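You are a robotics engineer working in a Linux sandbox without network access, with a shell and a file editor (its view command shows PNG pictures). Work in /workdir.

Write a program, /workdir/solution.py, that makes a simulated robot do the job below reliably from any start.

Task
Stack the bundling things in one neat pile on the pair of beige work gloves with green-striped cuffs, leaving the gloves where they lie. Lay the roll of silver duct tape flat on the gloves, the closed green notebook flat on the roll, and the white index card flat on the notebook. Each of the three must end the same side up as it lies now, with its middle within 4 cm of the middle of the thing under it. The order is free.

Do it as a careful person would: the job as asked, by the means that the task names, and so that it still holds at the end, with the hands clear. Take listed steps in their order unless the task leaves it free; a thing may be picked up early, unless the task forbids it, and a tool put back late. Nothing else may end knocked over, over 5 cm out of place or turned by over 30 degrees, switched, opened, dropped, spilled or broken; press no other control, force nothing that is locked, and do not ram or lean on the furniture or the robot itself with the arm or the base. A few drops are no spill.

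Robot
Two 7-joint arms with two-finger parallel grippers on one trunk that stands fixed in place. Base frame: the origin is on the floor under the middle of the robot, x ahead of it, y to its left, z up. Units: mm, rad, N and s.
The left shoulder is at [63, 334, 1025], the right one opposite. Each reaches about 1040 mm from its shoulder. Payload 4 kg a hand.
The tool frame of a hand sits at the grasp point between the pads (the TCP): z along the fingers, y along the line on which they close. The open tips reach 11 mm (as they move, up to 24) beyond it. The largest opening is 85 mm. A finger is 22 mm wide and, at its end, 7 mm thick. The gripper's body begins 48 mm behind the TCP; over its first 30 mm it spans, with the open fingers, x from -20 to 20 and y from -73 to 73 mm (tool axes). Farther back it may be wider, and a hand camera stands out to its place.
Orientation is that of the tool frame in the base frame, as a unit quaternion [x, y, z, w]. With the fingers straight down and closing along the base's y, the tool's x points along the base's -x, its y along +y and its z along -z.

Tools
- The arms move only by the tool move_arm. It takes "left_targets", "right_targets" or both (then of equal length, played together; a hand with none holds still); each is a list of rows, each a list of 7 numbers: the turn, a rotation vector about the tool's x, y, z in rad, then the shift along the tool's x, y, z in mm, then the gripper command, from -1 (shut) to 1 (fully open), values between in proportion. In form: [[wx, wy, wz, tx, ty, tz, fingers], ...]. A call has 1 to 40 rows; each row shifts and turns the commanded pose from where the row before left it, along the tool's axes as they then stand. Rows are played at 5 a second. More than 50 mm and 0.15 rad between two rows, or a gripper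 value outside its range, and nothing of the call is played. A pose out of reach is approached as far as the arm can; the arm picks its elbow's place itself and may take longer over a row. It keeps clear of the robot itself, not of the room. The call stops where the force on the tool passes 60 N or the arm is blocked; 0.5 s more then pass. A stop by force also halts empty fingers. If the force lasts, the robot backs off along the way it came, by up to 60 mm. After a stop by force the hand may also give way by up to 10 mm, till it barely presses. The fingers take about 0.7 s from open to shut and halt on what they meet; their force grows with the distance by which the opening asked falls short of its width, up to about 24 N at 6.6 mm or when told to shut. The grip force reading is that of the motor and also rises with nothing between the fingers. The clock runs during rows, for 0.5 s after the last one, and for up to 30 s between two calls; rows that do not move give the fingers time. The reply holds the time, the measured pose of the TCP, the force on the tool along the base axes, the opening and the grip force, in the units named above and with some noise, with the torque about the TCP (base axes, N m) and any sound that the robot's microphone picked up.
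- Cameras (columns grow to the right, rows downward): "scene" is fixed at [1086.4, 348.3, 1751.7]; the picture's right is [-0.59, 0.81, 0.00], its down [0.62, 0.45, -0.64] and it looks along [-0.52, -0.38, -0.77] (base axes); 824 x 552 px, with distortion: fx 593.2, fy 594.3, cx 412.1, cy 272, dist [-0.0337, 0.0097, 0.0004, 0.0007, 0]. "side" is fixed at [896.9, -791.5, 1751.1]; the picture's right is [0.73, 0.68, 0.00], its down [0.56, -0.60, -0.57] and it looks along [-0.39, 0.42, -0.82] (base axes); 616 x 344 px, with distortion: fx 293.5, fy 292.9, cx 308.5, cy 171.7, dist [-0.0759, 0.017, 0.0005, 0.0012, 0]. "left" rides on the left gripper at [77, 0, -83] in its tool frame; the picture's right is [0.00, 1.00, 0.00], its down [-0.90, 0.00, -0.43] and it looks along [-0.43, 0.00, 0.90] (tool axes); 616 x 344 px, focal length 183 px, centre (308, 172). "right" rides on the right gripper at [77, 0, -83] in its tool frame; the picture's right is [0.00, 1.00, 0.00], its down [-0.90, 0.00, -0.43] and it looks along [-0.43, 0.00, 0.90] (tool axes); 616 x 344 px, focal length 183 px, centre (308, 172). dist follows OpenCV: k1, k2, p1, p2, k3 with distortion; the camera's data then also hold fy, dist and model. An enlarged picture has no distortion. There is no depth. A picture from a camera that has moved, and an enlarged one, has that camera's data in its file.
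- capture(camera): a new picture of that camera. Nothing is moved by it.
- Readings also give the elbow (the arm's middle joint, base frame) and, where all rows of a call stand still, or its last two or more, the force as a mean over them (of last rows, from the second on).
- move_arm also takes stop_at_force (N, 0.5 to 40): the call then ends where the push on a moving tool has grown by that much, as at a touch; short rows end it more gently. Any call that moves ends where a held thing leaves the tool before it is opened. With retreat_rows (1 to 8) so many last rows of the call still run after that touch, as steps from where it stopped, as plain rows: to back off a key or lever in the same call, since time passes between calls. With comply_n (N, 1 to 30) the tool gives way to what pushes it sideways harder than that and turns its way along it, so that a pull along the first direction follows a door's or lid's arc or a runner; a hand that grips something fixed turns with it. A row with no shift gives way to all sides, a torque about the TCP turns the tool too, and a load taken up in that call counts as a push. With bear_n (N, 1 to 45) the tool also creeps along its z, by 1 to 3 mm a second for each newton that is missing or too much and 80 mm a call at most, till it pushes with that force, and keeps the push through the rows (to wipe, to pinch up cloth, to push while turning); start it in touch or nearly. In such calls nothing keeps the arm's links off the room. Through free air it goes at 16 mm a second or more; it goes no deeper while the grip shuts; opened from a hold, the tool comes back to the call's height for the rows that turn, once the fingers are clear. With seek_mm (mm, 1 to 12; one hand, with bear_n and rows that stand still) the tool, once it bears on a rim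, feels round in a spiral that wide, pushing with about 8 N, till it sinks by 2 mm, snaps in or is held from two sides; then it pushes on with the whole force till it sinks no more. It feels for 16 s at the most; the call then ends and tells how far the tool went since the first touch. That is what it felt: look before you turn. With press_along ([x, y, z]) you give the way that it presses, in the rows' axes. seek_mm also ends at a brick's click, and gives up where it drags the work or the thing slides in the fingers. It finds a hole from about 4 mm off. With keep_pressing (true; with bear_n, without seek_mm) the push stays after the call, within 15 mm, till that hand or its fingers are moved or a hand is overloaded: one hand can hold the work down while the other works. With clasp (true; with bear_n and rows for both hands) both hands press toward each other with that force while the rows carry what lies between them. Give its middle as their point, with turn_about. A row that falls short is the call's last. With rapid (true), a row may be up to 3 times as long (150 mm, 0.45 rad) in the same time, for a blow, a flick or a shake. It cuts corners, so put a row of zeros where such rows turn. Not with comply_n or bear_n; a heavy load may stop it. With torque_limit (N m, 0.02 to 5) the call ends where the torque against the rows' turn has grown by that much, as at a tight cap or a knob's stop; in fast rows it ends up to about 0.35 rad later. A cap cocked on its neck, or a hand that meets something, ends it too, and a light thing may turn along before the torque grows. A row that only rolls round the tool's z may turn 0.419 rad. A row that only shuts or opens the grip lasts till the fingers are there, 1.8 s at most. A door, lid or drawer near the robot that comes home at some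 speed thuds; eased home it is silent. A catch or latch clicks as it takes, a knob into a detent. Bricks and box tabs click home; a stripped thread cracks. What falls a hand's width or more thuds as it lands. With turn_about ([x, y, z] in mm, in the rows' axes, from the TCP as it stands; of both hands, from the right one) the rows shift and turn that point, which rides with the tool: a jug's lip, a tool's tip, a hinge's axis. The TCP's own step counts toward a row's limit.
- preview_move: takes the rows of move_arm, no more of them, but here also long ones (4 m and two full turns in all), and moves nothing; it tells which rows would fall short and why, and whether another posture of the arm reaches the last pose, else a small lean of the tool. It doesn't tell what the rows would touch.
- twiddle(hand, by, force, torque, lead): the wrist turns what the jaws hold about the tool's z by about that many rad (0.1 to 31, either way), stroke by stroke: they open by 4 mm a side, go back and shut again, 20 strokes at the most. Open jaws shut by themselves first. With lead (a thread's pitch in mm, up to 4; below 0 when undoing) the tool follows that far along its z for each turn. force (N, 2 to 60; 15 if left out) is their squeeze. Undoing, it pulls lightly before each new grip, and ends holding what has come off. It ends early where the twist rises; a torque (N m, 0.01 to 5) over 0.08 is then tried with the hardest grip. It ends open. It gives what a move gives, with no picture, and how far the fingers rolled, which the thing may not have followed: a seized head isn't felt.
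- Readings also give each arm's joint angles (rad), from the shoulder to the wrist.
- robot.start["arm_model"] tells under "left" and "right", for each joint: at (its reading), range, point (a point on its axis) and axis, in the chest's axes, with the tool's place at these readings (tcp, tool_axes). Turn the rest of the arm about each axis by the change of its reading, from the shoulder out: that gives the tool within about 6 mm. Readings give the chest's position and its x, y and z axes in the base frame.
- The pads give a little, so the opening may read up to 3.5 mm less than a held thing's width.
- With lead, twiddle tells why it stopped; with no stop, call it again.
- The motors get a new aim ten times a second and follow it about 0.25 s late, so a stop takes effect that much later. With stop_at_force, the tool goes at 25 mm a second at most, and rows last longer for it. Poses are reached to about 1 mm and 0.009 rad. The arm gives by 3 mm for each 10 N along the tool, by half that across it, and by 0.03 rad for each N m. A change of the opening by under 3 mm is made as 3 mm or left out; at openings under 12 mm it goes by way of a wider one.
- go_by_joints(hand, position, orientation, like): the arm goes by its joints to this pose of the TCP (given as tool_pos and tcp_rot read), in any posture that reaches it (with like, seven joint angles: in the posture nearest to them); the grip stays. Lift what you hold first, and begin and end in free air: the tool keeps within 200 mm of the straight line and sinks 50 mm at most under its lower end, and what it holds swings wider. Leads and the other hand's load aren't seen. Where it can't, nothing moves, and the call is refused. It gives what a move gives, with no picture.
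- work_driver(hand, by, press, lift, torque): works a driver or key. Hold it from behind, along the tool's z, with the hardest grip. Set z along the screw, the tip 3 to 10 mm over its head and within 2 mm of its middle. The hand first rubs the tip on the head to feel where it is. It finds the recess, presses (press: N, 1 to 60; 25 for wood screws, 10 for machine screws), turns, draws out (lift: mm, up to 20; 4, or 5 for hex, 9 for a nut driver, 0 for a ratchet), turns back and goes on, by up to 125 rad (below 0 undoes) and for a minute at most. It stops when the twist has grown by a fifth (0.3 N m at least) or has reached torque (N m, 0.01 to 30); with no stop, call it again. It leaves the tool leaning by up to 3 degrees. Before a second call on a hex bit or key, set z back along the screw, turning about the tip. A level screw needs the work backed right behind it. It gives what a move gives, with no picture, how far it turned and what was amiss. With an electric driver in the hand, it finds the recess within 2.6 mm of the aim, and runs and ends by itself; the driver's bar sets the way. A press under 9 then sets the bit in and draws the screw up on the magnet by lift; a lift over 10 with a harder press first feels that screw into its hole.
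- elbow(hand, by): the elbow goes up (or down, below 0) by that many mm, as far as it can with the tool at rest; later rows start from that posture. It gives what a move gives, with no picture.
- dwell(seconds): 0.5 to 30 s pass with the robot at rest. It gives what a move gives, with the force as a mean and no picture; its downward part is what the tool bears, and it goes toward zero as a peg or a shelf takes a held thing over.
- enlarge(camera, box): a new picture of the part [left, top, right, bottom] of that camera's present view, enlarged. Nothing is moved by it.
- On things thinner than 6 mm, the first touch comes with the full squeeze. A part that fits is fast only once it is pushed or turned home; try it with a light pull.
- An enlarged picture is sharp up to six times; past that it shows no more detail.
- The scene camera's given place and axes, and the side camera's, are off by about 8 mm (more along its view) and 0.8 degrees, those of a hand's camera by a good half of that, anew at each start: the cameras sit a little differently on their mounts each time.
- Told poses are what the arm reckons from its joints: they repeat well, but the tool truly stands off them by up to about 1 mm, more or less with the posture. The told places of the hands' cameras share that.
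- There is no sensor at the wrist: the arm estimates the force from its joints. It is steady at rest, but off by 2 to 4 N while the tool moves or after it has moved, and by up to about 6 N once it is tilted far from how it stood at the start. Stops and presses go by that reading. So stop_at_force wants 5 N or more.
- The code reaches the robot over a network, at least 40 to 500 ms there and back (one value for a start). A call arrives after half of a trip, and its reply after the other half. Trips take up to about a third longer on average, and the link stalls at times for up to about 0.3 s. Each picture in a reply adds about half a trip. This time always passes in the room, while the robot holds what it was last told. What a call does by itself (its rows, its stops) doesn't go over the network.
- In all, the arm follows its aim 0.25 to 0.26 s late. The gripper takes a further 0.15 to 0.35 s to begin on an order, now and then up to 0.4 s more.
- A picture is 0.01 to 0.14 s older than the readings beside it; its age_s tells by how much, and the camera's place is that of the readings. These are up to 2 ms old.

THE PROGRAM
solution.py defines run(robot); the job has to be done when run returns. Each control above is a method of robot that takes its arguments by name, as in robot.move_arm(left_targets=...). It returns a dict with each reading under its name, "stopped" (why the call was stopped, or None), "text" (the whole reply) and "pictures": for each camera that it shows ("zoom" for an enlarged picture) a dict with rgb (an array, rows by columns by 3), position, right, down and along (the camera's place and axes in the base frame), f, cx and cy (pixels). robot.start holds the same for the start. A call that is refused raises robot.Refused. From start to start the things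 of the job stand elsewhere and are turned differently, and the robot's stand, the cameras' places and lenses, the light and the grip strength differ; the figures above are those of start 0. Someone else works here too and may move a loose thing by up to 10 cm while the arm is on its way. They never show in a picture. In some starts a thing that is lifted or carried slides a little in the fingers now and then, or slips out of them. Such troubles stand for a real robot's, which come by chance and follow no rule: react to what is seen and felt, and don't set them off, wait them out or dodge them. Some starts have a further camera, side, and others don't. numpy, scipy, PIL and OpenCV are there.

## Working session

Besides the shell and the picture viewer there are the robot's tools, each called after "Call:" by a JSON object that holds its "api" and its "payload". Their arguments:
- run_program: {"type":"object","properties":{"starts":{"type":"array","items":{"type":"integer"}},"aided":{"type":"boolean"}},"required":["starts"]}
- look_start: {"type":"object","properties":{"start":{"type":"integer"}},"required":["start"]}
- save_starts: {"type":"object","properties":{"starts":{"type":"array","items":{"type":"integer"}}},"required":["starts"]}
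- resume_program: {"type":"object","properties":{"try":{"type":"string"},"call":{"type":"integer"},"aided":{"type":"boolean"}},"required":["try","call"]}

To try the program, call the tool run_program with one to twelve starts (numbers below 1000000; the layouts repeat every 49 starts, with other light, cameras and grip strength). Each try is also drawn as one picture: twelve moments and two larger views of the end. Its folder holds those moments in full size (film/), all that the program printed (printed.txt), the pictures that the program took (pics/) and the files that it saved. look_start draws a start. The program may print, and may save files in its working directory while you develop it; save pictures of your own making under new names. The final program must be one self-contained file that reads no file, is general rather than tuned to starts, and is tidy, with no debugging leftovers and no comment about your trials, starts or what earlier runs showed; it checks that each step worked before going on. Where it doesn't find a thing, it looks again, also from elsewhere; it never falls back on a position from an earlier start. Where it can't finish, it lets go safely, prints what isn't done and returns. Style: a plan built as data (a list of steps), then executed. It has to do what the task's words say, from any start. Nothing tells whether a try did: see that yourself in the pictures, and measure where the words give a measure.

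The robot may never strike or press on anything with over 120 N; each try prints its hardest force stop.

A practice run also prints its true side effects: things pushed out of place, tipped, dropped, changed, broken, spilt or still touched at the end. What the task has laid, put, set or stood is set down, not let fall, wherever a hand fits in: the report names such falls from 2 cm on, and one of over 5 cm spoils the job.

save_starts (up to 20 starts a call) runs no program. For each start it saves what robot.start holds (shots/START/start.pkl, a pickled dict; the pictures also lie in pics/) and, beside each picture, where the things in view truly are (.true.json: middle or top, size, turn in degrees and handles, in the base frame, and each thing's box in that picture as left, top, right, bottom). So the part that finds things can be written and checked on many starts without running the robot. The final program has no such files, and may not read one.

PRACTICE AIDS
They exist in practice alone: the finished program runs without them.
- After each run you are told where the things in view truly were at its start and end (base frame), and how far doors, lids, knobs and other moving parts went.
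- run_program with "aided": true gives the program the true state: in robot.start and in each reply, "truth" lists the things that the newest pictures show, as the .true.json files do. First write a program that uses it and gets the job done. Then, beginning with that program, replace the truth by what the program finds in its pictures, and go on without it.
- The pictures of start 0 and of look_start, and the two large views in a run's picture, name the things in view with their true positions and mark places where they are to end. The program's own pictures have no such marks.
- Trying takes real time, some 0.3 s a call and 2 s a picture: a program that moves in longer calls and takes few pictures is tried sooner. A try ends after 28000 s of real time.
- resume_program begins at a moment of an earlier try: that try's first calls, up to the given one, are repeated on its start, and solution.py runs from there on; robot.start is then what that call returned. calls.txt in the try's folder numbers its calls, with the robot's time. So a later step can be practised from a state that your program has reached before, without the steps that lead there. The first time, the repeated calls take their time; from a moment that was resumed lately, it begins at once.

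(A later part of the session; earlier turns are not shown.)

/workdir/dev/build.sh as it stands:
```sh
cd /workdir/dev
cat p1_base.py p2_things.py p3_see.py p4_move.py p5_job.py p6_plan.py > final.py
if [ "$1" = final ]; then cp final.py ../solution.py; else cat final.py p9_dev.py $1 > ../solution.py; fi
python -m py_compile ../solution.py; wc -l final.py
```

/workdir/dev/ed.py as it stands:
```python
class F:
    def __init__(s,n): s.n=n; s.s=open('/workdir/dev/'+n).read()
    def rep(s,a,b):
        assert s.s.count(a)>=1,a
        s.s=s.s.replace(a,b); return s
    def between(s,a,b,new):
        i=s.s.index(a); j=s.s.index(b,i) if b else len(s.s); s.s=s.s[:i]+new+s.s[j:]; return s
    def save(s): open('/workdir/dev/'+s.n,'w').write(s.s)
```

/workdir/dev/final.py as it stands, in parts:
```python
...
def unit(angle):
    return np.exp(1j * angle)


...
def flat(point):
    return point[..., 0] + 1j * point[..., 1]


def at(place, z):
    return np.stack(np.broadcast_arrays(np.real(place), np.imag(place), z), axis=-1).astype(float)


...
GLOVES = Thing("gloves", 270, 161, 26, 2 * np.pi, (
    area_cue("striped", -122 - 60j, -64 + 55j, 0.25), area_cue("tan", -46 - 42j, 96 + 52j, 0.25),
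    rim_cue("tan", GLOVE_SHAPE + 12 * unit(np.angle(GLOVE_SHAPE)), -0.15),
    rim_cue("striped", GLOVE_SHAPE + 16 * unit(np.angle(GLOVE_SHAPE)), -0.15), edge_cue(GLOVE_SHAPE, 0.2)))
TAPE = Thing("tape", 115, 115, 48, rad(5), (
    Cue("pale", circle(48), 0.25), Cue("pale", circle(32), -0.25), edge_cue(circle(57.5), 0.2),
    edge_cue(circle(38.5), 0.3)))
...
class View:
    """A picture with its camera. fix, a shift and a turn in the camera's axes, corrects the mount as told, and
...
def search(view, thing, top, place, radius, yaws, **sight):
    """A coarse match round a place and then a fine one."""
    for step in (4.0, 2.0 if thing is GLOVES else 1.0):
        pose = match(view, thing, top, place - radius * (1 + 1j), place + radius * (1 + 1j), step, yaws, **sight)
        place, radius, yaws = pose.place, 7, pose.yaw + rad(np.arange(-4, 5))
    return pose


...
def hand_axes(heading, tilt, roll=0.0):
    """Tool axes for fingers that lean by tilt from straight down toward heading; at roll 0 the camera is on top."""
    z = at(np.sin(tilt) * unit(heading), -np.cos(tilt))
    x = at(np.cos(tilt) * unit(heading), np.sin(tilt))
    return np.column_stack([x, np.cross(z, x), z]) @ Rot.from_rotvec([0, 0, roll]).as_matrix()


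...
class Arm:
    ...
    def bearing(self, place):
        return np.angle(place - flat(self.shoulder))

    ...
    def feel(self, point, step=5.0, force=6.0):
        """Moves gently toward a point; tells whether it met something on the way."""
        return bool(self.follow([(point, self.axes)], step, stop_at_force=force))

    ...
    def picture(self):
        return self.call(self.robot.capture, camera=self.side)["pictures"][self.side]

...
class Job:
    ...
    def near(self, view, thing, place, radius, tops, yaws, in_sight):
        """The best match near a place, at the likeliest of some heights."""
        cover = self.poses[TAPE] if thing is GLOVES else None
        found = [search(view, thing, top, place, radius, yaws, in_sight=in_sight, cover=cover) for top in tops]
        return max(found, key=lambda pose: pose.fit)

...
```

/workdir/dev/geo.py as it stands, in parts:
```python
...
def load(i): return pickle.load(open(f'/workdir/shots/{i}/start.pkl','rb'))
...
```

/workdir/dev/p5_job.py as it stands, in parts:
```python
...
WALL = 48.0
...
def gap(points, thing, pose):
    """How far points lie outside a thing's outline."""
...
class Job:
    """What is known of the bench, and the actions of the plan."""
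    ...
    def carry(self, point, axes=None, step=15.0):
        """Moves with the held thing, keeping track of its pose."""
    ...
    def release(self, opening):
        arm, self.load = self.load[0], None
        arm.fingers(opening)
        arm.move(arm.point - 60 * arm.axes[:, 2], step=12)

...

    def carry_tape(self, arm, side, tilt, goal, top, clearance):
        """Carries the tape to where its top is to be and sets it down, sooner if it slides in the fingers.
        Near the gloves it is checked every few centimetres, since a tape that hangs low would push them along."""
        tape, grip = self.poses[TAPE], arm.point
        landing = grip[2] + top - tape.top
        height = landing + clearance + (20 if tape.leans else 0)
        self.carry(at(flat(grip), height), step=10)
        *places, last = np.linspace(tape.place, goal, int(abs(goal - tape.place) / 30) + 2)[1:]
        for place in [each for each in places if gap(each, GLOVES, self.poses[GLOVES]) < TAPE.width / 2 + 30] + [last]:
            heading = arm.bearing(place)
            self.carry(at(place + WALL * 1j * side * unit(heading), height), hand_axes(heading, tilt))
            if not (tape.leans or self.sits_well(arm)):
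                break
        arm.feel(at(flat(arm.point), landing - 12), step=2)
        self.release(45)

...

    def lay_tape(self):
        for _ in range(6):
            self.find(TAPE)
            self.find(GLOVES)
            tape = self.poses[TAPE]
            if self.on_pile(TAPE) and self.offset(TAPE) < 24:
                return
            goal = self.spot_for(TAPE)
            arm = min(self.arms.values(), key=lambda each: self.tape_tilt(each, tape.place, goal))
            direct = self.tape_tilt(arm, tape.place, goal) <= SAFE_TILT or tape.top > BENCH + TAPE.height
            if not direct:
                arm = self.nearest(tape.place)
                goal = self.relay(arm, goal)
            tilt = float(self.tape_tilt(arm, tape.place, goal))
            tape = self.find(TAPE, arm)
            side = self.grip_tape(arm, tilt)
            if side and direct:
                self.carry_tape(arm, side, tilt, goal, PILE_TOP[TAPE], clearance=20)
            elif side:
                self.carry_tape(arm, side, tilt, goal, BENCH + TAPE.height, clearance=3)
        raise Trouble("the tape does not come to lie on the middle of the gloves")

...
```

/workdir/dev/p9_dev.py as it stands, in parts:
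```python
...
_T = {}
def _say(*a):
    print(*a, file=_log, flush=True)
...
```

```bash
cd /workdir/runs; for d in 033_start*; do echo $d; grep -h "sits_well\|still_there<grip" $d/log.txt | cut -c1-120; done; grep -n "carry" 033_start9/log.txt | sed 's/q=\[[^]]*\]//' | cut -c1-150
```

```text
033_start13
SEE#39 tape still_there<grip_tape< (919,-449) -2d top=768 fit=1.00 e=(2,-1,-2) z=720-768 t=0  
SEE#45 tape sits_well<carry_tape<l (806,-107) 2d top=813 fit=0.85 e=(3,-1,-1) z=764-816 t=2  
SEE#47 tape sits_well<carry_tape<l (797,-79) 2d top=814 fit=0.86 e=(3,0,2) z=764-816 t=1  
SEE#49 tape sits_well<carry_tape<l (787,-49) 2d top=814 fit=0.82 e=(3,-0,-0) z=765-816 t=1  
SEE#51 tape sits_well<carry_tape<l (777,-22) -1d top=814 fit=0.83 e=(3,-0,-1) z=764-817 t=2  
SEE#53 tape sits_well<carry_tape<l (767,7) 2d top=814 fit=0.92 e=(3,-0,0) z=764-816 t=2  
SEE#55 tape sits_well<carry_tape<l (757,34) -2d top=815 fit=0.92 e=(2,0,-1) z=765-816 t=1  
SEE#57 tape sits_well<carry_tape<l (746,63) 2d top=815 fit=0.94 e=(3,-0,1) z=764-816 t=2  
SEE#59 tape sits_well<carry_tape<l (737,91) 2d top=813 fit=0.88 e=(3,0,-1) z=764-815 t=1  
033_start2
SEE#36 tape still_there<grip_tape< (597,-93) 0d top=768 fit=0.96 e=(-1,1,-2) z=720-768 t=0  
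SEE#42 tape sits_well<carry_tape<l (614,17) -2d top=814 fit=0.94 e=(-0,0,-1) z=766-815 t=0  
SEE#44 tape sits_well<carry_tape<l (616,45) -2d top=814 fit=0.98 e=(-0,1,1) z=766-815 t=0  
SEE#46 tape sits_well<carry_tape<l (620,73) -2d top=814 fit=0.98 e=(0,1,-1) z=766-815 t=0  
SEE#48 tape sits_well<carry_tape<l (623,100) 2d top=814 fit=0.98 e=(-1,1,1) z=765-814 t=0  
SEE#50 tape sits_well<carry_tape<l (626,127) -1d top=814 fit=0.95 e=(-1,0,0) z=766-814 t=0  
SEE#52 tape sits_well<carry_tape<l (631,154) -2d top=814 fit=0.97 e=(0,0,2) z=766-815 t=0  
SEE#54 tape sits_well<carry_tape<l (635,183) -2d top=814 fit=0.95 e=(-0,1,-1) z=766-814 t=0  
SEE#56 tape sits_well<carry_tape<l (638,209) 2d top=813 fit=0.89 e=(-1,-0,1) z=765-814 t=0  
033_start21
SEE#38 tape still_there<grip_tape< (841,-139) -2d top=768 fit=0.94 e=(2,-1,-0) z=720-768 t=0  
SEE#44 tape sits_well<carry_tape<l (772,-96) 0d top=814 fit=0.72 e=(3,-2,1) z=766-816 t=1  
SEE#46 tape sits_well<carry_tape<l (748,-84) 2d top=814 fit=0.67 e=(3,-3,1) z=766-817 t=1  
SEE#48 tape sits_well<carry_tape<l (722,-69) 2d top=814 fit=0.72 e=(3,-2,0) z=766-815 t=1  
SEE#50 tape sits_well<carry_tape<l (700,-56) 1d top=815 fit=0.63 e=(3,-3,2) z=766-817 t=1  
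SEE#52 tape sits_well<carry_tape<l (675,-41) 1d top=814 fit=0.72 e=(3,-2,-0) z=766-815 t=1  
SEE#54 tape sits_well<carry_tape<l (651,-28) 2d top=815 fit=0.81 e=(3,-2,-1) z=767-816 t=1  
SEE#56 tape sits_well<carry_tape<l (626,-13) 0d top=813 fit=0.86 e=(2,-2,-0) z=765-815 t=1  
SEE#58 tape sits_well<carry_tape<l (602,0) 2d top=814 fit=0.81 e=(3,-1,0) z=765-816 t=1  
SEE#60 tape sits_well<carry_tape<l (579,15) 1d top=814 fit=0.83 e=(3,-1,1) z=766-816 t=1  
033_start4
SEE#38 tape still_there<grip_tape< (675,-366) 2d top=768 fit=0.91 e=(1,0,0) z=720-768 t=0  
SEE#56 tape still_there<grip_tape< (671,-381) -2d top=768 fit=0.90 e=(-0,1,2) z=720-768 t=0  
SEE#62 tape sits_well<carry_tape<l (657,-235) -2d top=813 fit=0.92 e=(1,-1,-2) z=765-814 t=0  
SEE#64 tape sits_well<carry_tape<l (653,-205) 2d top=814 fit=0.91 e=(1,-1,-0) z=766-814 t=0  
SEE#66 tape sits_well<carry_tape<l (651,-176) -1d top=814 fit=0.89 e=(1,0,-1) z=766-815 t=0  
SEE#68 tape sits_well<carry_tape<l (648,-146) 2d top=814 fit=0.93 e=(1,0,-1) z=765-814 t=0  
SEE#70 tape sits_well<carry_tape<l (644,-116) -1d top=814 fit=0.93 e=(0,0,-2) z=766-815 t=0  
SEE#72 tape sits_well<carry_tape<l (642,-88) 2d top=815 fit=0.92 e=(1,0,-1) z=766-815 t=0  
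SEE#74 tape sits_well<carry_tape<l (639,-59) 0d top=814 fit=0.90 e=(0,-1,-1) z=766-814 t=0  
SEE#76 tape sits_well<carry_tape<l (635,-27) 2d top=815 fit=0.89 e=(0,1,-1) z=766-815 t=0  
SEE#78 tape sits_well<carry_tape<l (633,1) -2d top=814 fit=0.93 e=(1,0,-2) z=766-814 t=0  
033_start8
SEE#38 tape still_there<grip_tape< (780,-305) 2d top=768 fit=0.97 e=(2,2,1) z=720-768 t=0  
SEE#44 tape sits_well<carry_tape<l (774,-158) 0d top=813 fit=0.78 e=(1,1,-2) z=765-814 t=0  
SEE#46 tape sits_well<carry_tape<l (771,-129) 0d top=815 fit=0.78 e=(2,2,1) z=766-816 t=1  
SEE#48 tape sits_well<carry_tape<l (769,-101) 2d top=814 fit=0.79 e=(1,1,0) z=765-815 t=1  
SEE#50 tape sits_well<carry_tape<l (767,-70) 0d top=814 fit=0.81 e=(1,2,1) z=765-815 t=1  
SEE#52 tape sits_well<carry_tape<l (764,-42) 2d top=814 fit=0.93 e=(1,2,1) z=765-814 t=0  
SEE#54 tape sits_well<carry_tape<l (763,-13) 0d top=815 fit=0.96 e=(1,2,2) z=766-815 t=1  
SEE#56 tape sits_well<carry_tape<l (761,16) 2d top=814 fit=0.91 e=(2,2,2) z=766-815 t=1  
SEE#58 tape sits_well<carry_tape<l (759,46) -2d top=814 fit=0.95 e=(1,2,1) z=766-816 t=1  
SEE#60 tape sits_well<carry_tape<l (758,73) 2d top=813 fit=0.87 e=(2,1,-2) z=766-817 t=1  
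033_start9
SEE#37 tape still_there<grip_tape< (738,-492) 0d top=768 fit=1.02 e=(1,-1,2) z=720-768 t=0  
SEE#43 tape sits_well<carry_tape<l (775,-16) 2d top=813 fit=0.49 e=(-5,3,0) z=737-828 t=19  REJECT
SEE#45 tape sits_well<carry_tape<l (776,12) 0d top=814 fit=0.47 e=(-5,2,-0) z=738-830 t=20  REJECT
SEE#47 tape sits_well<carry_tape<l (776,37) -1d top=813 fit=0.48 e=(-7,-3,-2) z=738-829 t=19  REJECT
SEE#49 tape sits_well<carry_tape<l (779,65) 0d top=816 fit=0.55 e=(-6,-4,1) z=742-832 t=19  REJECT
SEE#51 tape sits_well<carry_tape<l (780,96) 0d top=816 fit=0.63 e=(-6,-4,-0) z=742-831 t=19  
SEE#53 tape sits_well<carry_tape<l (782,125) 2d top=815 fit=0.67 e=(-6,-4,-0) z=743-830 t=18  
32:#41 104s r move<carry<carry_tape<lay_tape p=[ 749.3 -445.2  800.4] z=[ 46.3 -10.1 -88.1] F=[ 1.9  0.2 -1.8] o=22.1 elb=1290  
33:#42 111s r move<carry<carry_tape<lay_tape p=[754.8  21.5 799.8] z=[ 42.7  18.6 -88.5] F=[ 0.1 -1.3  0.2] o=20.4 elb=1234  
34:SEE#43 tape sits_well<carry_tape<l (775,-16) 2d top=813 fit=0.49 e=(-5,3,0) z=737-828 t=19  REJECT
35:#44 114s r move<carry<carry_tape<lay_tape p=[754.1  49.  800.7] z=[ 42.5  20.4 -88.2] F=[ 1.2 -0.5 -1.1] o=20.4 elb=1224  
36:SEE#45 tape sits_well<carry_tape<l (776,12) 0d top=814 fit=0.47 e=(-5,2,-0) z=738-830 t=20  REJECT
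37:#46 116s r move<carry<carry_tape<lay_tape p=[754.6  78.9 800. ] z=[ 41.4  21.4 -88.5] F=[ 0.8 -1.1 -1.1] o=20.4 elb=1208  
38:SEE#47 tape sits_well<carry_tape<l (776,37) -1d top=813 fit=0.48 e=(-7,-3,-2) z=738-829 t=19  REJECT
39:#48 118s r move<carry<carry_tape<lay_tape p=[756.  106.1 802.8] z=[ 41.1  22.2 -88.4] F=[ 1.6 -3.8  1.6] o=20.4 elb=1193  
40:SEE#49 tape sits_well<carry_tape<l (779,65) 0d top=816 fit=0.55 e=(-6,-4,1) z=742-832 t=19  REJECT
41:#50 120s r move<carry<carry_tape<lay_tape p=[756.  136.5 802.7] z=[ 40.4  23.5 -88.4] F=[ 0.8 -3.5  6.6] o=20.4 elb=1172  
42:SEE#51 tape sits_well<carry_tape<l (780,96) 0d top=816 fit=0.63 e=(-6,-4,-0) z=742-831 t=19  
43:#52 122s r move<carry<carry_tape<lay_tape p=[756.9 164.3 801.7] z=[ 39.6  25.1 -88.3] F=[ 1.7 -3.5  5.2] o=20.4 elb=1144  
44:SEE#53 tape sits_well<carry_tape<l (782,125) 2d top=815 fit=0.67 e=(-6,-4,-0) z=743-830 t=18  
45:#54 125s r feel<carry_tape<lay_tape p=[756.7 166.1 799. ] z=[ 39.3  25.2 -88.4] F=[ 1.1 -1.8  1.4] o=20.4 elb=1141  STOP stopped in row 7 (right ha
46:#55 128s r fingers<release<carry_tape<lay_tape p=[757.5 165.  799.7] z=[ 39.9  26.1 -87.9] F=[ 1.1 -2.1  0.7] o=44.9 elb=1147  
47:#56 130s r move<release<carry_tape<lay_tape p=[733.5 149.  852.1] z=[ 39.8  26.1 -87.9] F=[ 0.9 -1.6  1.3] o=44.9 elb=1212  
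```

```bash
cd /workdir/runs; python - <<'EOF'
import glob,re
rows=[]
for f in sorted(glob.glob('0[12]*_start*/log.txt')+glob.glob('03*_start*/log.txt')):
    cur=None
    for l in open(f):
        if not l.startswith('#'): continue
        m=re.search(r' o=([\d.]+)',l)
        if not m: continue
        o=float(m.group(1))
        if 'take_hold' in l:
            cur=[f.split('/')[0], 'tape' if 'tape' in l else ('nb' if o>5 else 'card'), o]; rows.append(cur)
        elif cur and ('carry' in l.split('p=')[0] or 'feel<lay' in l) and 'release' not in l: cur.append(o)
        elif 'release' in l: cur=None
import numpy as np
for kind in ('tape','nb','card'):
    r=[x for x in rows if x[1]==kind and len(x)>3]
    d=np.array([max(abs(np.array(x[3:])-x[2])) for x in r])
    print(kind,len(r),'grip',np.percentile([x[2] for x in r],[0,10,50,90,100]),'dev hist',np.histogram(d,[0,.11,.21,.31,.51,.71,1.01,1.5,2,3,50])[0])
    for x,dd in zip(r,d):
        if dd>0.45: print('  ',x)
EOF
```

```text
tape 150 grip [18.2 20.3 22.  24.8 27.9] dev hist [85  2  3 12  3  3  3  7  3 29]
   ['011_start1', 'tape', 22.8, 22.8, 22.0, 22.0]
   ['011_start27', 'tape', 27.5, 27.5, 26.0, 26.0]
   ['012_start11', 'tape', 20.9, 20.9, 20.0, 20.0]
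   ['012_start2', 'tape', 20.8, 20.5, 19.2, 19.2]
   ['012_start4', 'tape', 21.3, 21.3, 0.0]
   ['012_start9', 'tape', 22.1, 22.1, 21.1, 21.1, 21.1]
   ['013_start15', 'tape', 21.6, 21.6, 19.5, 19.5]
   ['013_start8', 'tape', 22.1, 22.1, 0.0]
   ['014_start106', 'tape', 22.3, 22.0, 21.2, 21.2]
   ['014_start4', 'tape', 20.8, 20.8, 19.7, 19.7]
   ['014_start57', 'tape', 22.1, 22.1, 21.6, 21.6]
   ['015_start24', 'tape', 21.7, 21.7, 20.6, 20.6]
   ['016_start23', 'tape', 21.6, 21.6, 21.6, 44.6, 44.6, 0.0]
   ['016_start23', 'tape', 23.0, 19.4, 19.4, 18.7]
   ['016_start31', 'tape', 20.8, 20.8, 20.8, 45.1, 45.1, 0.0]
   ['016_start32', 'tape', 23.3, 23.3, 23.3, 45.5, 45.5, 0.0]
   ['016_start33', 'tape', 21.1, 21.1, 21.1, 45.6, 45.6, 0.0]
   ['016_start35', 'tape', 21.2, 21.2, 21.2, 45.6, 45.6, 0.0]
   ['017_start23', 'tape', 21.6, 21.6, 21.6, 44.6, 44.6, 0.0]
   ['017_start24', 'tape', 21.7, 21.7, 21.3, 45.5, 45.5, 0.0]
   ['017_start36', 'tape', 20.9, 20.9, 20.9, 45.6, 45.6, 0.0]
   ['017_start36', 'tape', 24.7, 20.9, 20.9, 20.9]
   ['017_start38', 'tape', 22.4, 22.4, 22.0, 45.1, 45.1, 0.0]
   ['017_start38', 'tape', 22.0, 18.9, 0.0]
   ['017_start39', 'tape', 19.9, 19.9, 19.9, 44.8, 44.8, 0.0]
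   ['019_start24', 'tape', 21.7, 21.7, 0.0]
   ['022_start14', 'tape', 24.0, 24.0, 24.0, 45.2, 45.2, 0.0]
   ['022_start27', 'tape', 27.3, 27.3, 25.2, 24.8]
   ['022_start27', 'tape', 23.5, 22.9, 22.9, 45.6, 45.6, 0.0]
   ['022_start27', 'tape', 23.5, 20.8, 20.8, 20.8]
   ['022_start35', 'tape', 20.4, 20.4, 20.4, 45.6, 45.6, 0.0]
   ['022_start5', 'tape', 20.3, 20.3, 20.3, 45.1, 44.8, 0.0]
   ['022_start5', 'tape', 25.2, 19.6, 19.6, 19.6]
   ['023_start2', 'tape', 20.8, 20.8, 20.8, 45.2, 45.2, 0.0]
   ['023_start21', 'tape', 21.6, 21.2, 0.0]
   ['023_start21', 'tape', 22.1, 22.1, 22.1, 21.6]
   ['023_start5', 'tape', 20.3, 20.3, 20.3, 44.8, 45.1, 0.0]
   ['023_start5', 'tape', 21.3, 20.6, 20.6, 20.6]
   ['023_start54', 'tape', 20.3, 20.3, 20.0, 45.2, 45.2, 0.0]
   ['023_start54', 'tape', 23.7, 18.7, 18.7, 18.7]
   ['025_start27', 'tape', 27.5, 27.5, 25.6, 25.6]
   ['028_start27', 'tape', 27.9, 27.5, 26.0, 26.0]
   ['029_start23', 'tape', 22.0, 21.6, 0.0]
   ['030_start27', 'tape', 27.9, 27.9, 26.0, 26.0]
   ['031_start17', 'tape', 23.7, 23.7, 23.7, 23.0]
   ['031_start9', 'tape', 22.3, 22.3, 0.0]
   ['033_start13', 'tape', 23.9, 23.2, 23.2, 23.2, 23.2, 23.2, 23.2, 23.2, 23.2, 23.2, 23.2]
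   ['033_start2', 'tape', 20.5, 20.5, 20.5, 20.5, 20.5, 20.5, 20.5, 20.5, 20.5, 20.5, 18.8]
   ['033_start4', 'tape', 20.8, 0.0]
   ['033_start9', 'tape', 22.3, 22.1, 20.4, 20.4, 20.4, 20.4, 20.4, 20.4, 20.4]
nb 141 grip [12.7 12.8 12.9 13.3 13.3] dev hist [64  1  5 18  3  0  0  1  0 25]
   ['012_start4', 'nb', 13.2, 12.7, 12.7, 12.7, 12.7, 12.7, 12.7]
   ['013_start13', 'nb', 13.3, 12.7, 12.7, 12.7, 12.7, 12.7, 12.7]
   ['014_start53', 'nb', 13.3, 12.8, 12.8, 12.8, 12.8, 12.8, 12.8]
   ['015_start23', 'nb', 13.0, 13.0, 13.0, 13.0, 13.0, 35.6, 35.6, 13.0]
   ['015_start24', 'nb', 12.9, 12.9, 12.9, 12.9, 12.9, 35.7, 35.7, 16.4]
   ['015_start25', 'nb', 13.3, 12.7, 12.7, 35.6, 35.6, 16.1]
   ['015_start28', 'nb', 12.9, 12.9, 12.9, 35.7, 35.7, 13.3]
   ['015_start29', 'nb', 12.9, 12.9, 12.9, 12.9, 12.9, 34.6, 34.6, 13.5]
   ['015_start30', 'nb', 13.3, 12.7, 12.7, 12.7, 12.7, 35.9, 35.9, 13.3]
   ['016_start23', 'nb', 13.0, 13.0, 13.0, 13.0, 13.0, 60.5, 60.5, 13.3]
   ['016_start31', 'nb', 12.8, 12.8, 12.8, 12.8, 12.8, 60.0, 60.0, 16.0]
   ['016_start32', 'nb', 12.9, 12.9, 12.9, 12.9, 12.9, 59.9, 59.9, 16.3]
   ['016_start33', 'nb', 12.9, 12.9, 12.9, 12.9, 12.9, 60.5, 60.5, 0.0]
   ['016_start35', 'nb', 13.2, 12.8, 12.8, 12.8, 12.8, 60.4, 60.4, 15.2]
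   ['017_start23', 'nb', 13.3, 13.3, 13.0, 13.0, 13.0, 60.5, 60.5, 13.3]
   ['017_start24', 'nb', 12.9, 14.7, 12.9, 12.9, 12.9, 60.5, 60.5, 12.9]
   ['017_start36', 'nb', 13.3, 12.9, 12.9, 12.9, 12.9, 60.4, 60.4, 12.9]
   ['017_start38', 'nb', 12.9, 12.9, 12.9, 12.9, 12.9, 60.5, 60.5, 14.7]
   ['017_start39', 'nb', 12.9, 12.9, 12.9, 12.9, 12.9, 60.5, 60.5, 16.8]
   ['022_start14', 'nb', 13.2, 12.8, 12.8, 12.8, 12.8, 60.0, 60.4, 16.8]
   ['022_start27', 'nb', 12.8, 12.8, 12.8, 12.8, 12.8, 60.1, 60.5, 17.6]
   ['022_start35', 'nb', 12.8, 12.8, 12.8, 12.8, 12.8, 60.0, 60.4, 14.0]
   ['022_start5', 'nb', 12.9, 12.9, 12.9, 12.9, 12.9, 59.8, 60.5, 13.3]
   ['023_start2', 'nb', 13.2, 13.2, 12.8, 12.8, 12.8, 60.5, 60.5, 16.0]
   ['023_start21', 'nb', 12.9, 12.9, 12.9, 12.9, 12.9, 60.0, 60.0, 16.3]
   ['023_start5', 'nb', 13.3, 12.9, 12.9, 12.9, 12.9, 60.5, 60.9, 13.3]
   ['023_start54', 'nb', 13.3, 13.3, 12.7, 12.7, 12.7, 60.8, 60.8, 0.0]
   ['023_start54', 'nb', 13.3, 12.7, 12.7, 12.7, 12.7, 12.7, 12.7]
   ['024_start0', 'nb', 12.9, 12.9, 12.9, 12.9, 12.9, 85.1, 85.1, 17.5]
   ['024_start14', 'nb', 12.8, 12.8, 12.8, 12.8, 12.8, 85.2, 85.2, 18.8]
   ['024_start23', 'nb', 13.3, 13.0, 13.0, 13.0, 13.0, 85.3, 85.3, 16.9]
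   ['024_start27', 'nb', 12.8, 12.8, 12.8, 12.8, 12.8, 85.3, 85.3, 20.8]
   ['025_start0', 'nb', 12.9, 12.9, 12.9, 12.9, 12.9, 85.1, 85.1, 0.0]
   ['025_start14', 'nb', 12.8, 12.8, 12.8, 12.8, 12.8, 85.2, 84.8, 0.0]
   ['025_start23', 'nb', 13.0, 13.0, 13.0, 13.0, 13.0, 85.3, 85.3, 0.0]
   ['025_start27', 'nb', 12.8, 12.8, 12.8, 12.8, 12.8, 85.3, 84.8, 0.0]
   ['026_start14', 'nb', 13.2, 12.8, 12.8, 12.8, 12.8, 85.2, 84.8, 0.0]
   ['026_start23', 'nb', 13.0, 13.0, 13.0, 13.0, 13.0, 85.3, 85.3, 0.0]
   ['026_start27', 'nb', 13.2, 12.8, 12.8, 12.8, 12.8, 84.8, 84.8, 0.0]
   ['027_start0', 'nb', 13.2, 12.9, 12.9, 12.9, 12.9, 85.1, 85.1, 0.0]
   ['027_start14', 'nb', 13.2, 12.8, 12.8, 12.8, 12.8, 85.2, 84.8, 0.0]
   ['027_start27', 'nb', 12.8, 12.8, 12.8, 12.8, 12.8, 85.3, 85.3, 0.0]
   ['028_start14', 'nb', 12.8, 12.8, 12.8, 12.8, 12.8, 85.2, 85.2, 0.0]
   ['028_start23', 'nb', 13.0, 13.0, 13.0, 13.0, 13.0, 85.3, 85.3, 0.0]
   ['028_start27', 'nb', 12.8, 12.8, 12.8, 12.8, 12.8, 84.8, 84.8, 0.0]
   ['028_start39', 'nb', 13.3, 12.9, 12.9, 12.9, 12.9, 85.0, 84.7, 0.0]
   ['029_start14', 'nb', 13.2, 12.8, 12.8, 12.8, 12.8, 85.2, 85.2, 0.0]
   ['029_start23', 'nb', 13.0, 13.0, 13.0, 13.0, 13.0, 85.3, 85.3, 0.0]
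   ['029_start23', 'nb', 13.0, 13.0, 21.6, 13.3, 13.3, 13.3, 13.0]
   ['029_start27', 'nb', 12.8, 12.8, 12.8, 12.8, 12.8, 85.3, 85.3, 0.0]
   ['030_start14', 'nb', 12.8, 12.8, 12.8, 12.8, 12.8, 85.2, 85.2, 0.0]
   ['030_start23', 'nb', 13.3, 13.0, 13.0, 13.0, 13.0, 85.3, 85.0, 0.0]
   ['030_start23', 'nb', 13.0, 14.8, 13.0, 13.0, 13.0, 13.0, 13.0]
   ['030_start27', 'nb', 13.2, 12.8, 12.8, 12.8, 12.8, 85.3, 84.8, 0.0]
   ['031_start6', 'nb', 13.3, 12.7, 12.7, 12.7, 12.7, 12.7, 12.7]
card 117 grip [2.  2.3 2.4 2.5 2.6] dev hist [71  0  0  0  1  0  0  0  3  7]
   ['011_start1', 'card', 2.5, 4.8, 2.5, 2.5, 2.5, 2.5, 2.5]
   ['015_start23', 'card', 2.5, 2.5, 2.5, 2.5, 2.5, 24.1, 24.1, 0.0]
   ['015_start24', 'card', 2.4, 2.4, 2.4, 2.4, 2.4, 24.1, 24.1, 0.7]
   ['015_start25', 'card', 2.3, 2.3, 2.3, 2.3, 2.3, 23.9, 23.9, 0.0]
   ['015_start28', 'card', 2.0, 2.0, 2.0, 24.1, 24.1, 0.0]
   ['015_start29', 'card', 2.3, 2.3, 2.3, 2.3, 2.3, 24.1, 24.1, 1.3]
   ['015_start30', 'card', 2.3, 2.3, 2.3, 23.9, 23.9, 0.0]
   ['016_start23', 'card', 2.5, 2.5, 2.5, 2.5, 2.5, 60.5, 60.5, 0.0]
   ['016_start23', 'card', 2.5, 2.5, 6.1, 2.5, 2.5, 2.5, 2.5]
   ['016_start31', 'card', 2.4, 2.4, 2.4, 2.4, 2.4, 59.5, 59.5, 0.0]
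   ['016_start32', 'card', 2.2, 2.2, 2.2, 2.2, 2.2, 59.6, 59.6, 0.0]
   ['016_start33', 'card', 2.3, 2.3, 2.3, 2.3, 2.3, 60.1, 60.1, 0.0]
   ['016_start35', 'card', 2.4, 2.4, 2.4, 2.4, 2.4, 60.0, 60.0, 0.0]
   ['017_start23', 'card', 2.5, 2.5, 2.5, 2.5, 2.5, 60.1, 60.1, 0.0]
   ['017_start24', 'card', 2.4, 2.4, 2.4, 2.4, 2.4, 60.5, 60.5, 0.0]
   ['017_start36', 'card', 2.3, 2.3, 2.3, 2.3, 2.3, 60.4, 60.4, 0.0]
   ['017_start38', 'card', 2.4, 2.4, 2.4, 2.4, 2.4, 59.8, 59.8, 0.0]
   ['017_start39', 'card', 2.4, 2.4, 2.4, 2.4, 2.4, 59.8, 59.8, 0.0]
   ['018_start23', 'card', 2.5, 2.5, 2.5, 2.5, 2.5, 60.5, 60.5, 0.0]
   ['018_start24', 'card', 2.4, 2.4, 2.4, 2.4, 2.4, 59.8, 59.8, 0.0]
   ['018_start39', 'card', 2.4, 2.4, 2.4, 2.4, 2.4, 60.5, 60.5, 0.0]
   ['019_start23', 'card', 2.5, 2.5, 2.5, 2.5, 2.5, 60.5, 60.5, 0.0]
   ['019_start24', 'card', 2.4, 2.4, 2.4, 2.4, 0.0]
   ['019_start39', 'card', 2.4, 2.4, 2.4, 2.4, 2.4, 60.5, 60.5, 0.0]
   ['020_start23', 'card', 2.5, 2.5, 2.5, 2.5, 2.5, 60.5, 60.5, 0.0]
   ['020_start36', 'card', 2.3, 2.3, 2.3, 2.3, 2.3, 59.7, 59.7, 0.0]
   ['020_start39', 'card', 2.4, 2.4, 2.4, 2.4, 2.4, 60.5, 60.5, 0.0]
   ['021_start23', 'card', 2.5, 2.5, 2.5, 2.5, 2.5, 60.5, 60.5, 0.0]
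   ['021_start39', 'card', 2.4, 2.4, 2.4, 2.4, 2.4, 60.5, 60.5, 0.0]
   ['022_start14', 'card', 2.4, 2.4, 2.4, 2.4, 2.4, 60.4, 60.4, 0.0]
   ['022_start27', 'card', 2.3, 2.3, 2.3, 2.3, 2.3, 60.5, 60.5, 0.0]
   ['022_start35', 'card', 2.4, 2.4, 2.4, 2.4, 2.4, 60.8, 60.8, 0.0]
   ['022_start5', 'card', 2.4, 2.4, 2.4, 2.4, 2.4, 59.5, 59.5, 0.0]
   ['022_start5', 'card', 2.4, 2.4, 3.1, 3.1, 2.4, 2.4, 2.4]
   ['023_start2', 'card', 2.5, 2.5, 2.5, 2.5, 2.5, 60.5, 60.5, 0.0]
   ['023_start21', 'card', 2.3, 2.3, 2.3, 2.3, 2.3, 60.5, 60.5, 0.0]
   ['023_start5', 'card', 2.4, 2.4, 2.4, 2.4, 2.4, 60.5, 60.5, 0.0]
   ['023_start54', 'card', 2.3, 2.3, 2.3, 2.3, 2.3, 60.3, 60.3, 0.0]
   ['028_start39', 'card', 2.4, 2.4, 2.4, 2.4, 2.4, 85.0, 60.5, 60.5, 1.8]
   ['029_start14', 'card', 2.4, 2.4, 2.4, 2.4, 2.4, 85.2, 60.0, 60.0, 0.0]
   ['029_start23', 'card', 2.5, 2.5, 2.5, 2.5, 2.5, 85.3, 60.5, 60.5, 0.0]
   ['029_start27', 'card', 2.3, 2.3, 2.3, 2.3, 2.3, 85.3, 60.5, 60.5, 0.0]
   ['030_start14', 'card', 2.4, 2.4, 2.4, 2.4, 2.4, 85.2, 60.0, 60.0, 0.0]
   ['030_start23', 'card', 2.5, 2.5, 2.5, 2.5, 2.5, 85.3, 60.1, 60.1, 0.0]
   ['030_start27', 'card', 2.3, 2.3, 2.3, 2.3, 2.3, 85.3, 60.5, 60.5, 0.0]
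   ['031_start34', 'card', 2.3, 5.0, 2.3, 2.3, 2.3, 2.3, 2.3]
```

```bash
cd /workdir/dev; cat > x3.py <<'EOF'
import pickle,glob,sys
sys.path.insert(0,'/workdir/dev')
from final import *
import re
for d in sorted(glob.glob('/workdir/runs/033_start*')):
    ns={int(m) for m in re.findall(r'SEE#(\d+) tape sits_well',open(d+'/log.txt').read())}
    f=open(d+'/near.pkl','rb'); print(d)
    while True:
        try: r=pickle.load(f)
        except EOFError: break
        if r['n'] not in ns: continue
        v=View.__new__(View); v.__dict__.update(r['view']); v.picture=dict(v.picture); v.picture['rgb']=cv2.imdecode(v.picture['rgb'],1)
        place,top=r['place'],r['tops'][0]
        out=[]
        for dz in (0,8,16,24):
            p=search(v,TAPE,top-dz,place,8,[0.0],in_sight=0.35)
            out.append(f"{p.fit:.2f}/{abs(p.place-place):.0f}")
        print(r['n'],r['truth']['duct tape']['tilt'],out)
EOF
python x3.py
```

```text
/workdir/runs/033_start13
45 2 ['0.85/4', '0.61/6', '0.49/12', '0.44/15']
47 1 ['0.86/4', '0.62/7', '0.53/11', '0.46/16']
49 1 ['0.82/4', '0.64/6', '0.50/11', '0.28/9']
51 2 ['0.83/4', '0.65/6', '0.53/10', '0.34/10']
53 2 ['0.92/4', '0.71/6', '0.60/11', '0.33/10']
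55 1 ['0.92/3', '0.70/5', '0.62/10', '0.37/8']
57 2 ['0.94/3', '0.73/4', '0.63/9', '0.42/8']
59 1 ['0.88/3', '0.69/6', '0.59/11', '0.38/9']
/workdir/runs/033_start2
42 0 ['0.94/0', '0.66/9', '0.51/17', '0.23/15']
44 0 ['0.98/1', '0.69/9', '0.55/17', '0.30/17']
46 0 ['0.98/1', '0.70/8', '0.53/17', '0.30/17']
48 0 ['0.98/1', '0.68/9', '0.54/18', '0.31/17']
50 0 ['0.95/1', '0.67/9', '0.53/17', '0.32/17']
52 0 ['0.97/1', '0.70/9', '0.56/19', '0.36/21']
54 0 ['0.95/1', '0.68/9', '0.58/20', '0.35/21']
56 0 ['0.89/1', '0.63/8', '0.56/20', '0.36/21']
/workdir/runs/033_start21
44 1 ['0.72/4', '0.50/7', '0.35/13', '0.25/14']
46 1 ['0.67/4', '0.45/9', '0.32/13', '0.21/14']
48 1 ['0.72/3', '0.47/8', '0.33/12', '0.22/17']
50 1 ['0.63/4', '0.44/10', '0.31/13', '0.19/13']
52 1 ['0.72/3', '0.49/9', '0.38/13', '0.26/13']
54 1 ['0.81/3', '0.57/9', '0.46/13', '0.30/15']
56 1 ['0.86/2', '0.62/9', '0.53/13', '0.40/17']
58 1 ['0.81/2', '0.61/7', '0.50/13', '0.39/18']
60 1 ['0.83/3', '0.60/6', '0.50/14', '0.38/18']
/workdir/runs/033_start4
62 0 ['0.92/0', '0.67/8', '0.53/15', '0.39/17']
64 0 ['0.91/1', '0.69/10', '0.55/15', '0.36/17']
66 0 ['0.89/0', '0.69/9', '0.55/15', '0.36/17']
68 0 ['0.93/1', '0.72/8', '0.56/14', '0.37/16']
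70 0 ['0.93/0', '0.68/9', '0.55/15', '0.34/16']
72 0 ['0.92/0', '0.70/9', '0.57/14', '0.32/16']
74 0 ['0.90/0', '0.66/9', '0.54/15', '0.31/16']
76 0 ['0.89/1', '0.66/9', '0.54/15', '0.31/15']
78 0 ['0.93/1', '0.68/8', '0.55/15', '0.32/15']
/workdir/runs/033_start8
44 0 ['0.78/5', '0.56/7', '0.43/12', '0.32/15']
46 1 ['0.78/6', '0.55/7', '0.41/13', '0.31/16']
48 1 ['0.79/5', '0.55/8', '0.41/12', '0.31/16']
50 1 ['0.81/6', '0.57/7', '0.43/12', '0.33/17']
52 0 ['0.93/6', '0.70/8', '0.53/13', '0.45/17']
54 1 ['0.96/6', '0.74/7', '0.58/11', '0.51/15']
56 1 ['0.91/6', '0.68/7', '0.57/11', '0.44/14']
58 1 ['0.95/6', '0.70/7', '0.58/10', '0.47/14']
60 1 ['0.87/6', '0.64/8', '0.57/14', '0.41/15']
/workdir/runs/033_start9
43 19 ['0.49/6', '0.48/3', '0.49/9', '0.50/13']
45 20 ['0.47/6', '0.48/3', '0.47/8', '0.50/13']
47 19 ['0.48/0', '0.51/4', '0.50/9', '0.52/14']
49 19 ['0.55/0', '0.56/4', '0.58/8', '0.58/13']
51 19 ['0.63/0', '0.65/4', '0.65/8', '0.67/14']
53 18 ['0.67/1', '0.66/4', '0.68/8', '0.68/13']
```

```bash
cd /workdir/dev; cat > e_tmp.py <<'EOF'
from ed import F
f = F('p5_job.py')
f.between('''    def carry_tape(self''', '''    def lay_tape(self):''', '''    def sags(self, arm):
        """Whether the hand's camera shows the held tape lower than it was gripped."""
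        held, view = self.poses[TAPE], arm.view()
        firm, lower = (search(view, TAPE, held.top - drop, held.place, 8, [0.0], in_sight=0.35) for drop in (0, 14))
        return firm.fit < lower.fit + 0.12

    def carry_tape(self, arm, side, tilt, goal, top, clearance):
        """Carries the tape low to where its top is to be and sets it down. Near the gloves it is looked at every
        few centimetres, and raised if it has slid in the fingers, so that it does not push them along."""
        tape, grip = self.poses[TAPE], arm.point
        landing = grip[2] + top - tape.top
        height, raised = landing + clearance, landing + clearance + 20
        height = raised if tape.leans else height

        def over(place):
            heading = arm.bearing(place)
            return at(place + WALL * 1j * side * unit(heading), height), hand_axes(heading, tilt)

        self.carry(at(flat(grip), height), step=10)
        for place in np.linspace(tape.place, goal, int(abs(goal - tape.place) / 40) + 2)[1:-1]:
            if height < raised and gap(place, GLOVES, self.poses[GLOVES]) < TAPE.width / 2 + 45:
                self.carry(*over(place))
                if self.sags(arm):
                    height = raised
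                    self.carry(*over(place), step=10)
        self.carry(*over(goal))
        arm.feel(at(flat(arm.point), landing - 12), step=2)
        self.release(45)

''')
f.rep('''        height, raised = landing + clearance, landing + clearance + 20
        height = raised if tape.leans else height
''', '''        raised = landing + clearance + 20
        height = raised if tape.leans else landing + clearance
''')
f.save()
f = F('p9_dev.py')
f.s += '''
_old_sags = Job.sags
def _sags(self, arm):
    r = _old_sags(self, arm)
    t = _T.get("duct tape")
    _say("SAGS", r, t and (t["foot_top_z"], t["tilt"]), self.poses[TAPE].top)
    return r
Job.sags = _sags
'''
f.save()
EOF
python e_tmp.py; sh build.sh; awk 'length>120' final.py
```

```text
1086 final.py
```

Call:
{"api": "run_program", "payload": {"starts": [9,15,27,12], "aided": true}}

```text
start 9: the program ran to its end; ended at 434 s after 180 calls; force stops 0; side effects: none; picture: runs/034_start9/film.png
truly, at the start (base frame, mm): duct tape middle [737.0, -491.0, 744.0], turned 148.0 degrees; work gloves middle [784.0, 126.0, 733.0], turned -9.0 degrees; notebook middle [560.0, -433.0, 726.0], turned 82.0 degrees; bundle card middle [556.0, 409.0, 721.0], turned 70.0 degrees
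truly, at the end (base frame, mm): duct tape middle [783.0, 128.0, 770.0], turned -164.0 degrees; work gloves middle [784.0, 126.0, 733.0], turned -9.0 degrees; notebook middle [786.0, 127.0, 801.0], turned 140.0 degrees; bundle card middle [783.0, 132.0, 808.0], turned 140.0 degrees
truly, parts that move: red carton top front flap turns from 90 (shut) to 0 (open) degrees: -52.1 at the start, -52.1 to -52.1 on the way, -52.1 at the end; green-marked carton top front flap turns from 90 (shut) to 0 (open) degrees: -1 at the start, -1 to -1 on the way, -1 at the end; foil-lined carton top front flap turns from 90 (shut) to 0 (open) degrees: -35 at the start, -35 to -35 on the way, -35 at the end; red carton top right flap turns from 90 (shut) to 0 (open) degrees: 50.2 at the start, 50.2 to 50.2 on the way, 50.2 at the end; green-marked carton tape length turns from 0 (shut) to 165 (open) degrees: -90.2 at the start, -90.2 to -90.2 on the way, -90.2 at the end; red carton tape length turns from 0 (shut) to 165 (open) degrees: -0.1 at the start, -0.1 to -0.1 on the way, -0.1 at the end; red carton top left flap turns from 90 (shut) to 0 (open) degrees: 27 at the start, 27 to 27 on the way, 27 at the end; small carton top front flap turns from 90 (shut) to 0 (open) degrees: 48 at the start, 48 to 48 on the way, 48 at the end
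Trouble in 'pick up the card': the left arm refused: it found no way there; nothing moved
Done: the tape, the notebook and the card lie on the gloves.

start 15: the program ran to its end; ended at 447 s after 221 calls; force stops 0; side effects: none; picture: runs/034_start15/film.png
truly, at the start (base frame, mm): duct tape middle [860.0, -424.0, 744.0], turned 151.0 degrees; work gloves middle [765.0, -143.0, 733.0], turned 164.0 degrees; notebook middle [625.0, -451.0, 726.0], turned 62.0 degrees; bundle card middle [690.0, 444.0, 721.0], turned -90.0 degrees
truly, at the end (base frame, mm): duct tape middle [770.0, -135.0, 770.0], turned 177.0 degrees; work gloves middle [765.0, -143.0, 733.0], turned 164.0 degrees; notebook middle [773.0, -138.0, 801.0], turned 139.0 degrees; bundle card middle [765.0, -125.0, 808.0], turned -41.0 degrees
truly, parts that move: red carton top front flap turns from 90 (shut) to 0 (open) degrees: -52.1 at the start, -52.1 to -52.1 on the way, -52.1 at the end; green-marked carton top front flap turns from 90 (shut) to 0 (open) degrees: -1 at the start, -1 to -1 on the way, -1 at the end; red carton tape length turns from 0 (shut) to 165 (open) degrees: -0.1 at the start, -0.1 to -0.1 on the way, -0.1 at the end; small carton top front flap turns from 90 (shut) to 0 (open) degrees: 48 at the start, 48 to 48 on the way, 48 at the end; small carton tape length turns from 0 (shut) to 165 (open) degrees: -90.1 at the start, -90.1 to -90.1 on the way, -90.1 at the end; plain carton top front flap turns from 90 (shut) to 0 (open) degrees: 2 at the start, 2 to 2 on the way, 2 at the end; foil-lined carton top front flap turns from 90 (shut) to 0 (open) degrees: -35 at the start, -35 to -35 on the way, -35 at the end; red carton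 bottom front flap turns from 90 (shut) to 0 (open) degrees: 89.9 at the start, 89.9 to 89.9 on the way, 89.9 at the end
Trouble in 'lay the card on the notebook': the left hand did not get there: stopped in row 21 (left hand): the held thing left the tool; the commanded pose is now the measured one
Done: the tape, the notebook and the card lie on the gloves.

start 27: the program ran to its end; ended at 492 s after 228 calls; force stops 0; side effects: none; picture: runs/034_start27/film.png
truly, at the start (base frame, mm): duct tape middle [935.0, -69.0, 744.0], turned 172.0 degrees; work gloves middle [801.0, 98.0, 733.0], turned -6.0 degrees; notebook middle [645.0, -296.0, 726.0], turned -140.0 degrees; bundle card middle [829.0, 526.0, 721.0], turned -137.0 degrees
truly, at the end (base frame, mm): duct tape middle [802.0, 98.0, 770.0], turned -175.0 degrees; work gloves middle [801.0, 98.0, 733.0], turned -6.0 degrees; notebook middle [800.0, 101.0, 801.0], turned -40.0 degrees; bundle card middle [801.0, 105.0, 808.0], turned 139.0 degrees
truly, parts that move: red carton top front flap turns from 90 (shut) to 0 (open) degrees: -52.1 at the start, -52.1 to -52.1 on the way, -52.1 at the end; green-marked carton top front flap turns from 90 (shut) to 0 (open) degrees: -1 at the start, -1 to -1 on the way, -1 at the end; foil-lined carton top front flap turns from 90 (shut) to 0 (open) degrees: -35 at the start, -35 to -35 on the way, -35 at the end; red carton tape length turns from 0 (shut) to 165 (open) degrees: -0.1 at the start, -0.1 to -0.1 on the way, -0.1 at the end; small carton top front flap turns from 90 (shut) to 0 (open) degrees: 48 at the start, 48 to 48 on the way, 48 at the end; plain carton top front flap turns from 90 (shut) to 0 (open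) degrees: 2 at the start, 2 to 2 on the way, 2 at the end; red carton top right flap turns from 90 (shut) to 0 (open) degrees: 50.2 at the start, 50.2 to 50.2 on the way, 50.2 at the end; red carton top left flap turns from 90 (shut) to 0 (open) degrees: 27 at the start, 27 to 27 on the way, 27 at the end
Done: the tape, the notebook and the card lie on the gloves.

start 12: the program ran to its end; ended at 368 s after 187 calls; force stops 0; side effects: none; picture: runs/034_start12/film.png
truly, at the start (base frame, mm): duct tape middle [734.0, -132.0, 744.0], turned -98.0 degrees; work gloves middle [723.0, 227.0, 733.0], turned -162.0 degrees; notebook middle [727.0, -357.0, 726.0], turned 11.0 degrees; bundle card middle [636.0, 456.0, 721.0], turned 53.0 degrees
truly, at the end (base frame, mm): duct tape middle [725.0, 219.0, 770.0], turned -70.0 degrees; work gloves middle [723.0, 227.0, 733.0], turned -162.0 degrees; notebook middle [724.0, 222.0, 801.0], turned -39.0 degrees; bundle card middle [721.0, 229.0, 808.0], turned -39.0 degrees
truly, parts that move: red carton top front flap turns from 90 (shut) to 0 (open) degrees: -52.1 at the start, -52.1 to -52.1 on the way, -52.1 at the end; green-marked carton top front flap turns from 90 (shut) to 0 (open) degrees: -1 at the start, -1 to -1 on the way, -1 at the end; red carton tape length turns from 0 (shut) to 165 (open) degrees: -0.1 at the start, -0.1 to -0.1 on the way, -0.1 at the end; small carton top front flap turns from 90 (shut) to 0 (open) degrees: 48 at the start, 48 to 48 on the way, 48 at the end; foil-lined carton top front flap turns from 90 (shut) to 0 (open) degrees: -35 at the start, -35 to -35 on the way, -35 at the end; plain carton top front flap turns from 90 (shut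) to 0 (open) degrees: 2 at the start, 2 to 2 on the way, 2 at the end; plain carton tape length turns from 0 (shut) to 165 (open) degrees: -90.2 at the start, -90.2 to -90.2 on the way, -90.2 at the end; plain carton bottom front flap turns from 90 (shut) to 0 (open) degrees: 89.8 at the start, 89.8 to 89.8 on the way, 89.8 at the end
Done: the tape, the notebook and the card lie on the gloves.
```

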